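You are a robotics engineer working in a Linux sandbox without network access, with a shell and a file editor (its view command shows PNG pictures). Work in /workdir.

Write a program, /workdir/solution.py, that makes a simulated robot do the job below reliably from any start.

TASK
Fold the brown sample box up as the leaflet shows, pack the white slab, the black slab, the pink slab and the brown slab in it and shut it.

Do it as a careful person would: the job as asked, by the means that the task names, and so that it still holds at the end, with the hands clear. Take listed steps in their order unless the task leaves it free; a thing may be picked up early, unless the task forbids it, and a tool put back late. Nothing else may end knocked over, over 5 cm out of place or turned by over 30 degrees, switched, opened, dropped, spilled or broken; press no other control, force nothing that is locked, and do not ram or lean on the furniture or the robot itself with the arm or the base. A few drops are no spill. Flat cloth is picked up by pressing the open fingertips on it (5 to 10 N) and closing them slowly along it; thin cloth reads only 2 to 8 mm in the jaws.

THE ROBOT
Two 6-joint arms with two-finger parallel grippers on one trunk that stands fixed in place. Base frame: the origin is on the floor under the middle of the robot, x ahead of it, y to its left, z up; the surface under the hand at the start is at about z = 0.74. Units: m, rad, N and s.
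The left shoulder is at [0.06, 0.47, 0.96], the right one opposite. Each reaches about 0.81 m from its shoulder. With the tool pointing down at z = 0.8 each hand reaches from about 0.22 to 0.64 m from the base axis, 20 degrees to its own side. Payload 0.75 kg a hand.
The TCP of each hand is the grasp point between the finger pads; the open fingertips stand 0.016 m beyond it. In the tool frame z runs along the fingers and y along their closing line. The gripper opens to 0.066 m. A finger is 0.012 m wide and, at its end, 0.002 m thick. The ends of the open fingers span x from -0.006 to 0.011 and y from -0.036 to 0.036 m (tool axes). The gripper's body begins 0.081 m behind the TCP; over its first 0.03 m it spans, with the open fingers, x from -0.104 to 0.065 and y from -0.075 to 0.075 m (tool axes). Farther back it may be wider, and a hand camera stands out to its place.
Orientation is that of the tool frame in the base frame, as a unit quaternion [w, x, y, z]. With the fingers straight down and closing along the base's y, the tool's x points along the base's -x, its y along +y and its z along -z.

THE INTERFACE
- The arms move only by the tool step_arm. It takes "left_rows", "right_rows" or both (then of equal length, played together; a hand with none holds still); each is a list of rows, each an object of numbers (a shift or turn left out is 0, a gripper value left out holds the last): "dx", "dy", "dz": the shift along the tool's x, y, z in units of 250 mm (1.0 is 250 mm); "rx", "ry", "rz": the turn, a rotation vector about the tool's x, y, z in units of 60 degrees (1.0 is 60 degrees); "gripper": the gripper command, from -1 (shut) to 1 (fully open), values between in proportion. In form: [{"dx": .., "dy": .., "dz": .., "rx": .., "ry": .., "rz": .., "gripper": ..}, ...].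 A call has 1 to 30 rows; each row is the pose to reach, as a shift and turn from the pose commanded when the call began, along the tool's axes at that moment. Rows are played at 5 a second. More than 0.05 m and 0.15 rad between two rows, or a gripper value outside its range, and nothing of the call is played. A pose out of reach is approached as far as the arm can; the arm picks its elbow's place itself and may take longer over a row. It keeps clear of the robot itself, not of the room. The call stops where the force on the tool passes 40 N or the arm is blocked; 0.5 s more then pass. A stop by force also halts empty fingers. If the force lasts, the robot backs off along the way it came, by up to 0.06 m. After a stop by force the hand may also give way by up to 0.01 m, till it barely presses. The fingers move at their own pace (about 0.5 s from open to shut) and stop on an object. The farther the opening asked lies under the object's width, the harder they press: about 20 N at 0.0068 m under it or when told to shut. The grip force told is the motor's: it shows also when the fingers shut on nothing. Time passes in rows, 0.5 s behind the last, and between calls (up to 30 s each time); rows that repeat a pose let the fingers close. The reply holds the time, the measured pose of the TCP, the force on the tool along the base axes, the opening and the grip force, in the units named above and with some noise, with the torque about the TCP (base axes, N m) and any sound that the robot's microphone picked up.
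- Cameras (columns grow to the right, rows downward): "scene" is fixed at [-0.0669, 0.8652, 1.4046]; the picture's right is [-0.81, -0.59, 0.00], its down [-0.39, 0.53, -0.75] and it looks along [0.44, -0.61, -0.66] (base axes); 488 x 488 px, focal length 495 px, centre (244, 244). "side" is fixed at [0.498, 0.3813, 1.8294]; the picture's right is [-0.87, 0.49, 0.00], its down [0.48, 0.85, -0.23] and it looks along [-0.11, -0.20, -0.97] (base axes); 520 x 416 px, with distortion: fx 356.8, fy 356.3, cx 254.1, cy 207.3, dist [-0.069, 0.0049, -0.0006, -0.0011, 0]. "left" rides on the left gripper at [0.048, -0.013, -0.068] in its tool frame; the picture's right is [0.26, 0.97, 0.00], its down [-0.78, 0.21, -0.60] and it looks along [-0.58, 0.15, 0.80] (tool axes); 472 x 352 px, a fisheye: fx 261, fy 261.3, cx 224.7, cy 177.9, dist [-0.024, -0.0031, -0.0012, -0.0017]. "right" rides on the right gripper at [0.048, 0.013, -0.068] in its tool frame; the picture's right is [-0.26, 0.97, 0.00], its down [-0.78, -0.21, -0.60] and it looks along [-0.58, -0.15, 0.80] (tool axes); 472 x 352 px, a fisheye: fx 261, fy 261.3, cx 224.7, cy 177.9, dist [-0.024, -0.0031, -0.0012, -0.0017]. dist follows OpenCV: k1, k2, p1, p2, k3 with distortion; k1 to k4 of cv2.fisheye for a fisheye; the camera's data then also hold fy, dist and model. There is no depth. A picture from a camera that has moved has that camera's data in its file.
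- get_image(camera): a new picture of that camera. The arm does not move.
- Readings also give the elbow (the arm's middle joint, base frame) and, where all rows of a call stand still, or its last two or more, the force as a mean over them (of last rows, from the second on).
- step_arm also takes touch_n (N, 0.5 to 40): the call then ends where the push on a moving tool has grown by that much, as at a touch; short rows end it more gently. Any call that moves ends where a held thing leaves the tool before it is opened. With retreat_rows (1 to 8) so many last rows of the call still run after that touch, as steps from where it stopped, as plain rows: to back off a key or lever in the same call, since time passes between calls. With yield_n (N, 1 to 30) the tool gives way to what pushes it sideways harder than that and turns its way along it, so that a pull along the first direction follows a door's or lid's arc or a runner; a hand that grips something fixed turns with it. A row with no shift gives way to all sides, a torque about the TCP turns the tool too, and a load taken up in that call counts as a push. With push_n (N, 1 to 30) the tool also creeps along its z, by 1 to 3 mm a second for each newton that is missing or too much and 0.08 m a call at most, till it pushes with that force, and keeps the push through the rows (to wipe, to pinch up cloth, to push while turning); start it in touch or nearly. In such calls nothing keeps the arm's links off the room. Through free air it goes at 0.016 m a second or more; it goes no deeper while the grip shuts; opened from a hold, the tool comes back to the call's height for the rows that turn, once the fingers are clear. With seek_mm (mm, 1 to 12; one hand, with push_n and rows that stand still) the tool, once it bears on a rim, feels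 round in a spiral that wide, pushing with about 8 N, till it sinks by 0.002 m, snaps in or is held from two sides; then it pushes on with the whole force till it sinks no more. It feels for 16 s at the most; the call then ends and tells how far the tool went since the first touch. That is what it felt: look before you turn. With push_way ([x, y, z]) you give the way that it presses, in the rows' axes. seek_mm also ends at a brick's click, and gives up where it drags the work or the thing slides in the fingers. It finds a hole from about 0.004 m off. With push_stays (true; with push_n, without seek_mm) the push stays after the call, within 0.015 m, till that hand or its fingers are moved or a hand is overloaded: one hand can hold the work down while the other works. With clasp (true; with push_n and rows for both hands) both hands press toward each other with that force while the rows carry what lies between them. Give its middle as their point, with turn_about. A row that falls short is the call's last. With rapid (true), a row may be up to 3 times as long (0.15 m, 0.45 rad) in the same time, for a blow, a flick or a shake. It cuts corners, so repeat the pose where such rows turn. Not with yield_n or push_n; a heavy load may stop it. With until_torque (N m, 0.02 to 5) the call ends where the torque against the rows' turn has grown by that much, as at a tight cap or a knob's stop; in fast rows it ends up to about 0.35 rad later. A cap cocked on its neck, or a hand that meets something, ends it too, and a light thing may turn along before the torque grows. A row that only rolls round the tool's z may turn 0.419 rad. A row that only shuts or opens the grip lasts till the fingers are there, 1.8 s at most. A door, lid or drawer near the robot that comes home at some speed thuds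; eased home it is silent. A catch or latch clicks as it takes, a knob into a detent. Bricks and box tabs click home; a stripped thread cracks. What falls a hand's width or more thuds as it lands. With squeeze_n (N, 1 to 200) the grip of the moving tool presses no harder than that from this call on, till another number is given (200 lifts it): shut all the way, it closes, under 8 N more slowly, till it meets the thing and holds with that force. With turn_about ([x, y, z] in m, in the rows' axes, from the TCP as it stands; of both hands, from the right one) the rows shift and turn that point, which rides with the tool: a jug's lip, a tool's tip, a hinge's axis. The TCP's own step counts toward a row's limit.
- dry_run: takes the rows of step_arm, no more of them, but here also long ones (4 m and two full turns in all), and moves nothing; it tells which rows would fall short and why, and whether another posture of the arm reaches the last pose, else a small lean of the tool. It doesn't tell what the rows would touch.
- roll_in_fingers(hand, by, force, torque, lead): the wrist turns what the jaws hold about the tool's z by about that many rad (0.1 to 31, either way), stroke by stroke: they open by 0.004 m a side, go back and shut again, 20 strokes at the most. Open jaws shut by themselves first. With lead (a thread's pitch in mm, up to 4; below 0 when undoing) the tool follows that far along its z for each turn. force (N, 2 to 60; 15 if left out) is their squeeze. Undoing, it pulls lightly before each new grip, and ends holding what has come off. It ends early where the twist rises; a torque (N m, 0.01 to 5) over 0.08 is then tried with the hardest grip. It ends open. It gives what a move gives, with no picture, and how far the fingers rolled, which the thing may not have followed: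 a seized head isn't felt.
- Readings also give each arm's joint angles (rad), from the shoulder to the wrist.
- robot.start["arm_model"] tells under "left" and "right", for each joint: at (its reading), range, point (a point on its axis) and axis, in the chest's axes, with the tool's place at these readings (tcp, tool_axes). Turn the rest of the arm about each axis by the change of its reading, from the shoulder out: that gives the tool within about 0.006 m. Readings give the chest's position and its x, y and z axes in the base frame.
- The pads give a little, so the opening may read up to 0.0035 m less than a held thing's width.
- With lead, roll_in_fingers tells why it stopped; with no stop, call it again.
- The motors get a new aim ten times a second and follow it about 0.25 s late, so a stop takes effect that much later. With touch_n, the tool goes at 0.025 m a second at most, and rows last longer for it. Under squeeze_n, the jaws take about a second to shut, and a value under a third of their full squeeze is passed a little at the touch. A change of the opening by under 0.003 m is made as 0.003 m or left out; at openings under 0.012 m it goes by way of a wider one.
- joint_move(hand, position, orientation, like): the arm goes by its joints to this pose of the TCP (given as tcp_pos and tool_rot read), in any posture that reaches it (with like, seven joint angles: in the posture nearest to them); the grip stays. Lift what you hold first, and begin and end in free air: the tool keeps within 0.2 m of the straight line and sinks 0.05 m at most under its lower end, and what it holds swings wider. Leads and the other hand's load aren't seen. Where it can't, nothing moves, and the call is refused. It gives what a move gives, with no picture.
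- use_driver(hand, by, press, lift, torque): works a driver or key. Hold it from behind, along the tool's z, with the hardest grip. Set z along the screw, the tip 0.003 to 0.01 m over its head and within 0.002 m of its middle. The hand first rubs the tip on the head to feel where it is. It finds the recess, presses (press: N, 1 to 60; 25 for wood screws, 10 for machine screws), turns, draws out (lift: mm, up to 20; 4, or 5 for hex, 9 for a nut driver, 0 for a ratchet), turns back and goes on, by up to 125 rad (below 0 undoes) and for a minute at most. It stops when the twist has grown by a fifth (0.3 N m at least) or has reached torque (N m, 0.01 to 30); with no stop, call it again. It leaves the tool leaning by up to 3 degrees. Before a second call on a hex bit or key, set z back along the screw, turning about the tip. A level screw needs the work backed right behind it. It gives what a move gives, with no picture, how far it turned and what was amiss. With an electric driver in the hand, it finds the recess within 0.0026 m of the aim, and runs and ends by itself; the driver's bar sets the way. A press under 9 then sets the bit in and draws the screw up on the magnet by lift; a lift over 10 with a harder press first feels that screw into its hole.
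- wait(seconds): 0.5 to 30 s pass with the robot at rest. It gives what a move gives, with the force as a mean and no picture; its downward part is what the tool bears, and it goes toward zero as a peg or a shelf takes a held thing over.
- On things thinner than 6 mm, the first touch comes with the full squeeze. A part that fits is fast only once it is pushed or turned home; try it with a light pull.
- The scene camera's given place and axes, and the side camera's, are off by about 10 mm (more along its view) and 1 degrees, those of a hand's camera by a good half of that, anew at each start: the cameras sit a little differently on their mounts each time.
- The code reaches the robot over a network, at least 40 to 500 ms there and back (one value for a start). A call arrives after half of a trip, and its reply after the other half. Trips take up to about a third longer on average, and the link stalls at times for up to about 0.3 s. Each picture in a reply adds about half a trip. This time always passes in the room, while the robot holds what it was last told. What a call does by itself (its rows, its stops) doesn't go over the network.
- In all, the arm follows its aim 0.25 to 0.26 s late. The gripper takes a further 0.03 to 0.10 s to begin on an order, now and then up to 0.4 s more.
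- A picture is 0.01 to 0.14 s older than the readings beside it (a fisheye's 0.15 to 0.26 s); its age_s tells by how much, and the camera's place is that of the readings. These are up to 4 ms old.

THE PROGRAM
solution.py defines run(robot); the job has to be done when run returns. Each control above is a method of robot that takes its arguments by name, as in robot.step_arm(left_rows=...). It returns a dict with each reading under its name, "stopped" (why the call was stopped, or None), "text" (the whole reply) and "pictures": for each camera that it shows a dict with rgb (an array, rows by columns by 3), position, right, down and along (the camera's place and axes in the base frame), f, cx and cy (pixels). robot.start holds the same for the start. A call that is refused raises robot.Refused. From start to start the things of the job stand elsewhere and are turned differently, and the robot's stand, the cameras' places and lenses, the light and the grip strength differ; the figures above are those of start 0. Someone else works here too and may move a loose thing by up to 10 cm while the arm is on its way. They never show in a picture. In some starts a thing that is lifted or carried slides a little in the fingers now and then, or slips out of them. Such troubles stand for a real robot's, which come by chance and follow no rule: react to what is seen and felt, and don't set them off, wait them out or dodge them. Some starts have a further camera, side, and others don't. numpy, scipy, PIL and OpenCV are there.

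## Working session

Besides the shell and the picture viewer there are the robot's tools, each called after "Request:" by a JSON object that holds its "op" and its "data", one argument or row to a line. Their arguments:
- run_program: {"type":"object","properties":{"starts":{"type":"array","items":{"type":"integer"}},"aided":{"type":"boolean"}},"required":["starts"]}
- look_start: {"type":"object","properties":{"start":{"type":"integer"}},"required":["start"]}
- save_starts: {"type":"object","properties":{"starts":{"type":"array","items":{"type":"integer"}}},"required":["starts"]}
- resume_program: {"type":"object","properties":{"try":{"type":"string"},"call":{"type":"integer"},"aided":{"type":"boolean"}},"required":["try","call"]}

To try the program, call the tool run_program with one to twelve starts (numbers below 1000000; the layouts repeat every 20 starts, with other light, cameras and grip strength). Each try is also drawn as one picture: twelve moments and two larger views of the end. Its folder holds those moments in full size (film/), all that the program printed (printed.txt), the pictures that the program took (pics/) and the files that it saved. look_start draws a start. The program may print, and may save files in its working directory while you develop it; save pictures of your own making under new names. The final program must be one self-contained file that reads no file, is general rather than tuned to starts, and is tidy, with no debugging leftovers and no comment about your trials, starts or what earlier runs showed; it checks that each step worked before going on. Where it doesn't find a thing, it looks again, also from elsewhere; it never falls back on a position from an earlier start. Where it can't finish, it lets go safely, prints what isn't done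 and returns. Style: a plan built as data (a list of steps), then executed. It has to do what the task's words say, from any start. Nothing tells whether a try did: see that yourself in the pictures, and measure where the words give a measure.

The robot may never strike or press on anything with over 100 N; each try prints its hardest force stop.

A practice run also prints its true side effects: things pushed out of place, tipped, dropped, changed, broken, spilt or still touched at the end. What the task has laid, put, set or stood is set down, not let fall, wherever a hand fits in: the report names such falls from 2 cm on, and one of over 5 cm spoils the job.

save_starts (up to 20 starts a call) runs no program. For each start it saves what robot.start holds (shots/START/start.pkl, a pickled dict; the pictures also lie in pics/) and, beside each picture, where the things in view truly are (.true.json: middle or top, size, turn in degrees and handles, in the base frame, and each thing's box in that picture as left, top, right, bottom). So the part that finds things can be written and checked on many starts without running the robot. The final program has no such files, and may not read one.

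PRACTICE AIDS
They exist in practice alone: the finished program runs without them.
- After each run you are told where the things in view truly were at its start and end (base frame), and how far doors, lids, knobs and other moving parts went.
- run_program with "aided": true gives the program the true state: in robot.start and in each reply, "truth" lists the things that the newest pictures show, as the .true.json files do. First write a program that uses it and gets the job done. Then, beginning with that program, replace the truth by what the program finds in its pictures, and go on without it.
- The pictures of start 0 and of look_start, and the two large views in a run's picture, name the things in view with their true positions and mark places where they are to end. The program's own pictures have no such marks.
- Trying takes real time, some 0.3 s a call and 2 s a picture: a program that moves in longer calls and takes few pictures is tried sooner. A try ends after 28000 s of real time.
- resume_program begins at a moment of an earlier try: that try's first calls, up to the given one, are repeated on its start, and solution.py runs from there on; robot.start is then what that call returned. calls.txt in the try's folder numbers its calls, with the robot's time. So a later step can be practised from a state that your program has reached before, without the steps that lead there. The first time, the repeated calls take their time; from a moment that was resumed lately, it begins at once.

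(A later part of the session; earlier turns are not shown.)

```bash
cd /workdir; wc -l src/*.py
```

```text
   138 src/a_kin.py
    12 src/b.py
   248 src/b_motion.py
   160 src/c_box.py
   330 src/d_vision.py
   132 src/dev.py
     9 src/ed.py
   366 src/f_scripts.py
   117 src/g_work.py
   274 src/h_job.py
    82 src/i_plan.py
    15 src/lib.py
    25 src/t_all.py
    16 src/t_bench.py
     7 src/t_benchs.py
    27 src/t_bundle.py
    45 src/t_bundle2.py
    42 src/t_cal.py
    16 src/t_cmd.py
    12 src/t_col.py
     9 src/t_dry.py
     6 src/t_first.py
    18 src/t_job.py
    24 src/t_joint.py
    12 src/t_joint2.py
    10 src/t_joint3.py
     8 src/t_jump.py
    36 src/t_look.py
    17 src/t_over.py
     5 src/t_p2.py
    20 src/t_pick.py
    15 src/t_place.py
    12 src/t_place2.py
     8 src/t_see.py
    10 src/t_see2.py
    12 src/t_see3.py
    11 src/t_shut.py
    18 src/t_slab.py
    18 src/t_stand.py
    25 src/t_sur.py
     1 src/x_exp.py
    50 src/x_run.py
    12 src/x_seq.py
  2430 total
```

```bash
cd /workdir/src; cat b_motion.py
```

```text
# ---------------------------------------------------------------- moving

TIP, TIP_X, OPEN = 0.016, 0.0027, 0.066
# How far each joint rests from its command (rad): at no load, and more for each m of the links' levers.
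SAG = np.array([[0, -0.0017, -0.002, -0.0004, -0.0005, -0.001], [0, -0.0214, -0.0073, -0.08, -0.025, 0]])
FRICTION = np.array([[0.0025, 0.0085, 0.0059, 0.0015, 0.004, 0.0033], [0, 0.0112, 0.002, 0, 0, 0]])
LINK_WEIGHTS = np.array([[0, 1, 0, 0, 0, 0], [0, 1, 1, 0, 0, 0], [0, 1.3, 1.3, 1.3, 1.3, 0]])
STIFFNESS = np.array([80.0, 180.0, 330.0, 20.0, 50.0, 20.0])
ROW_KEYS = ("dx", "dy", "dz", "rx", "ry", "rz")
FINGERS = np.array([(TIP_X, y, TIP) for y in (-0.003, 0.003)] + list(product((-0.02, 0.025), (-0.021, 0.021), [-0.04])))
GRIPPER = np.array([(0.06, 0, -0.06)] + list(product((-0.104, 0.065), (-0.075, 0.075), (-0.081, -0.111))))
NEAREST_X, PLATFORM_TOP, FARTHEST_X = 0.188, 0.868, 0.575

# A pose of the tool, with the jaws' gap and the force that the fingertips are to press down with.
Pose = namedtuple("Pose", "p R gap press", defaults=(0.0,))
# Poses to pass through: the longest step and turn per row, the squeeze, whether the jaws are to wait for the arm,
# the range that the gap has to lie in afterwards, and whether the last pose is to be met exactly.
Move = namedtuple("Move", "path step turn squeeze in_step holds exact",
                  defaults=(0.025, 0.11, 200, False, None, False))
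Row = namedtuple("Row", "q gap press side command")


def between(a, b, step, angle):
    """Poses from a to b, without a."""
    w = rotvec(b.R @ a.R.T)
    n = max(1, math.ceil(max(np.linalg.norm(b.p - a.p) / step, np.linalg.norm(w) / angle,
                             abs(b.press - a.press) / 5) - 1e-6))
    return [Pose(a.p + (b.p - a.p) * s, rot(w * s) @ a.R, a.gap + (b.gap - a.gap) * s,
                 a.press + (b.press - a.press) * s) for s in np.arange(1, n + 1) / n]


def hull(pose):
    """Points round the gripper, the two fingertips first."""
    return np.vstack([FINGERS + np.sign(FINGERS) * EY * pose.gap / 2, GRIPPER]) @ pose.R.T + pose.p


def on_platform(pose):
    """How far the gripper would reach into the robot's own platform."""
    x, _, z = hull(pose).T
    return max(0, np.max(np.minimum(NEAREST_X - x, PLATFORM_TOP - z)))


def cramped(pose):
    """How far the gripper would reach into the table, or into where the leaflet may stand."""
    x, y, z = hull(pose).T
    return max(0, TABLE + 0.003 - z[2:].min(), np.max(np.minimum(x - FARTHEST_X - 0.35 * (z - TABLE), y + 0.03)))


def levers(hand, q):
    """The weighted levers of upper arm, forearm and hand about each joint."""
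    p, _, points, axes = chain(hand, q)
    middles = (points[1:4] + np.vstack([points[2:4], p])) / 2
    return np.sum(np.cross(axes, points - middles[:, None])[..., 2] * LINK_WEIGHTS, 0)


class Arm:
    """One arm's aim, and the command that makes its soft joints come to rest on that aim."""

    def __init__(self, hand, reply, world):
        self.hand, self.world = hand, world
        self.read(reply)
        self.bias, self.nudge = np.zeros((2, 6)), np.zeros(6)
        self.last = self.row(Row(self.q, self.gap, 0.0, np.zeros(6), None), self.q, self.gap, 0.0)

    def read(self, reply):
        self.q = joints_of(reply, self.hand)
        self.gap = reply[self.hand + "_finger_gap"]

    def pose_at(self, q, gap, press=0.0):
        """Where the tool truly is when the joints read q."""
        error = self.world.x[self.hand]
        p, R = fk(self.hand, q + error[:6])
        return Pose(p + error[6:9], R, gap, press)

    @property
    def aim(self):
        return self.pose_at(*self.last[:3])

    def postures(self, pose):
        error = self.world.x[self.hand]
        return [q - error[:6] for q in ik(self.hand, pose.p - error[6:9], pose.R)]

    def solve(self, pose, near):
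        q = min(self.postures(pose), key=lambda q: np.sum(wrapped(q - near) ** 2), default=None)
        if q is None:
            raise Failed("the %s hand cannot reach %s" % (self.hand, pose.p.round(3)))
        return near + wrapped(q - near)

    def bend(self, pose, q):
        """The joints that come nearest to the pose with the forearm's roll as it is in q."""
        q, free, weight = q.copy(), [0, 1, 2, 4, 5], np.array([100.0] * 3 + [1.0] * 3)
        for _ in range(5):
            here = self.pose_at(q, pose.gap)
            miss = np.r_[pose.p - here.p, rotvec(pose.R @ here.R.T)] * weight
            q[free] += np.linalg.lstsq(jacobian(self.hand, q)[:, free] * weight[:, None], miss, rcond=None)[0]
        return q

    def follow(self, poses, start):
        """The joints along the poses; where the wrist comes straight, it passes through instead of whirling."""
        qs = [start]
        for pose in poses:
            qs.append(self.solve(pose, qs[-1]))
        bends = np.array(qs)[:, 4]
        if np.abs(bends).min() > 0.13 and bends[0] * bends[-1] > 0:
            return qs[1:]
        end = min(self.postures(poses[-1]), key=lambda q: abs(wrapped(q[3] - start[3])))
        roll = wrapped(end[3] - start[3]) * np.clip(abs(end[4]) / 0.1 - 1, 0, 1)
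        share = np.cumsum([np.linalg.norm(a[:3] - b[:3]) + 1e-6 for a, b in zip(qs, qs[1:])])
        qs = [start]
        for pose, s in zip(poses, share / share[-1]):
            qs.append(self.bend(pose, np.r_[qs[-1][:3], start[3] + roll * s, qs[-1][4:]]))
        return qs[1:]

    def track(self, move, pose, q):
        """The poses and joints of a move's rows, spaced more closely if a joint would have to hurry."""
        def spaced(factor):
            poses = [p for a, b in zip([pose] + move.path, move.path)
                     for p in between(a, b, move.step / factor, move.turn / factor)]
            return poses, self.follow(poses, q)

        poses, qs = spaced(1)
        hurry = np.abs(np.diff([q] + qs, axis=0)).max() / 0.25
        return (poses, qs) if hurry < 1 else spaced(min(4, 2 * hurry))

    def awkwardness(self, moves, start):
        """How badly the moves suit the arm when it begins them in this posture."""
        poses, qs = [moves[0].path[0]], [start]
        try:
            for move in moves:
                more_poses, more_qs = self.track(move, poses[-1], qs[-1])
                poses, qs = poses + more_poses, qs + more_qs
        except Failed:
            return math.inf
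        qs = np.array(qs)
        if leeway(qs) < 0.03:
            return math.inf
        astray = max(np.linalg.norm(self.pose_at(q, 0).R - pose.R) for q, pose in zip(qs, poses))
        barred = max(on_platform(Pose(*fk(self.hand, q), pose.gap)) for q, pose in zip(qs, poses))
        return (2000 * barred + 100 * max(map(cramped, poses)) + 10 * astray + 5 * max(0, 0.3 - leeway(qs))
                + 2 * max(0, 0.35 - np.abs(qs[:, 4]).min()) + 5 * max(0, 0.5 - qs[:, 2].min())
                + 0.2 * np.abs(qs[:, 3]).max() + 0.1 * np.abs(qs[:, 5]).max())

    def easiest(self, scripts, easy=0.0):
        """The awkwardness, index and first posture of the first easy list of moves, or else of the easiest."""
        best = (math.inf, None, None)
        for index, moves in enumerate(scripts):
            for q in self.postures(moves[0].path[0]):
                best = min(best, (self.awkwardness(moves, q), index, q), key=lambda option: option[0])
            if best[0] < easy:
                break
        return best

    def row(self, last, q, gap, press):
        side = np.clip(last.side + (q - last.q) / 0.002, -1, 1)
        load = jacobian(self.hand, q).T @ np.r_[-EZ, np.cross(fk(self.hand, q)[1][:, 2] * TIP, -EZ)] * press
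        lever = levers(self.hand, q)
        sag, friction = self.bias + [SAG[0] + SAG[1] * lever, FRICTION[0] + FRICTION[1] * np.abs(lever)]
        return Row(q, gap, press, side, fk(self.hand, q + self.nudge + sag + friction * side + load / STIFFNESS))

    def rows(self, move):
        rows = [self.last]
        for pose, q in zip(*self.track(move, self.aim, self.last.q)):
            old = rows[-1]
            for count in range(max(1, math.ceil(np.abs(q - old.q).max() / 0.25)), 100):
                new = [old]
                for s in np.arange(1, count + 1) / count:
                    new.append(self.row(new[-1], *(a + (b - a) * s for a, b in zip(old, (q, pose.gap, pose.press)))))
                if all(np.linalg.norm(a.command[0] - b.command[0]) < 0.04
                       and np.linalg.norm(rotvec(a.command[1] @ b.command[1].T)) < 0.14 for a, b in zip(new, new[1:])):
                    break
            rows += new[1:]
        if move.in_step:
            return [row._replace(gap=before.gap) for before, row in zip(rows, rows[1:] + rows[-1:])]
        return rows[1:]

    def trim(self, gain=0.25):
        """In free air: learns what is left between aim and reading, for the way that each joint has just gone."""
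        left = np.clip(self.last.q - self.q, -0.02, 0.02) * (np.abs(self.last.side) > 0.9)
        self.bias = self.bias + gain / 2 * np.array([left, left * self.last.side])


class Body:
    """Moves the arms."""

    def __init__(self, robot, world):
        self.robot, self.reply, self.clicks = robot, robot.start, 0
        self.arms = {hand: Arm(hand, robot.start, world) for hand in HANDS}

    def call(self, control, **arguments):
        try:
            self.reply = getattr(self.robot, control)(**arguments)
        except self.robot.Refused as refusal:
            raise Failed(str(refusal))
        for arm in self.arms.values():
            arm.read(self.reply)
        self.clicks += " ".join(re.findall(r"heard:.*", self.reply["text"])).count("click")
        return self.reply

    def play(self, hand, move):
        """Makes the move; it has failed if the arm is stopped or the jaws do not hold what they should."""
        arm = self.arms[hand]
        rows, restarts = arm.rows(move), 0
        while rows:
            p0, R0 = arm.last.command
            part = [dict(zip(ROW_KEYS, np.r_[R0.T @ (p - p0) / 0.25, rotvec(R0.T @ R) / math.radians(60)].tolist()),
                         gripper=float(np.clip(2 * gap / OPEN - 1, -1, 1))) for _, gap, _, _, (p, R) in rows[:30]]
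            reply = self.call("step_arm", squeeze_n=move.squeeze, **{hand + "_rows": part})
            short = re.search(r"out of reach.*", reply["text"])
            trouble = reply["stopped"] or (short and short.group(0))
            found = re.search(r"row (\d+)", reply["stopped"] or "")
            done = min(int(found.group(1)), len(part)) if found else len(part)
            arm.last, rows = rows[done - 1], rows[done - bool(trouble):]
            if trouble:
                arm.last = arm.last._replace(q=arm.q, press=0.0, command=pose_of(reply, hand))
                restarts += 1
                if "left the tool" not in trouble or restarts > 4 or move.holds and arm.gap < move.holds[0]:
                    raise Failed(trouble)
        if move.holds and not move.holds[0] < arm.gap < move.holds[1]:
            raise Failed("the %s hand's jaws stand at %.1f mm" % (hand, arm.gap * 1000))
        if move.exact:
            self.home_in(hand)

    def home_in(self, hand):
        """In free air: corrects the command till the readings show the fingertips at their aim."""
        arm = self.arms[hand]
        aim = arm.aim
        for _ in range(3):
            if np.linalg.norm(hull(arm.pose_at(arm.q, aim.gap))[:2] - hull(aim)[:2], axis=1).max() < 0.0012:
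                break
            left = arm.last.q - arm.q
            arm.nudge = np.clip(arm.nudge + left * (left * arm.last.side > 0), -0.012, 0.012)
            arm.last = arm.last._replace(q=arm.q)
            self.play(hand, Move([aim]))

    def travel(self, hand, q):
        """Goes through free air to a posture, straight in the joints."""
        arm = self.arms[hand]
        arm.nudge = np.zeros(6)
        row = arm.row(arm.last, q, arm.last.gap, 0.0)
        reply = self.call("joint_move", hand=hand, position=row.command[0].tolist(),
                          orientation=np.roll(Rotation.from_matrix(row.command[1]).as_quat(), 1).tolist(),
                          like=np.insert(q * SIGNS[hand], 2, 0).tolist())
        arm.last = row
        if reply["stopped"] or np.abs(wrapped(arm.q - q)).max() > 0.3:
            arm.last = row._replace(q=arm.q, command=pose_of(reply, hand) if reply["stopped"] else row.command)
            raise Failed(reply["stopped"] or "the %s arm took another posture" % hand)
```

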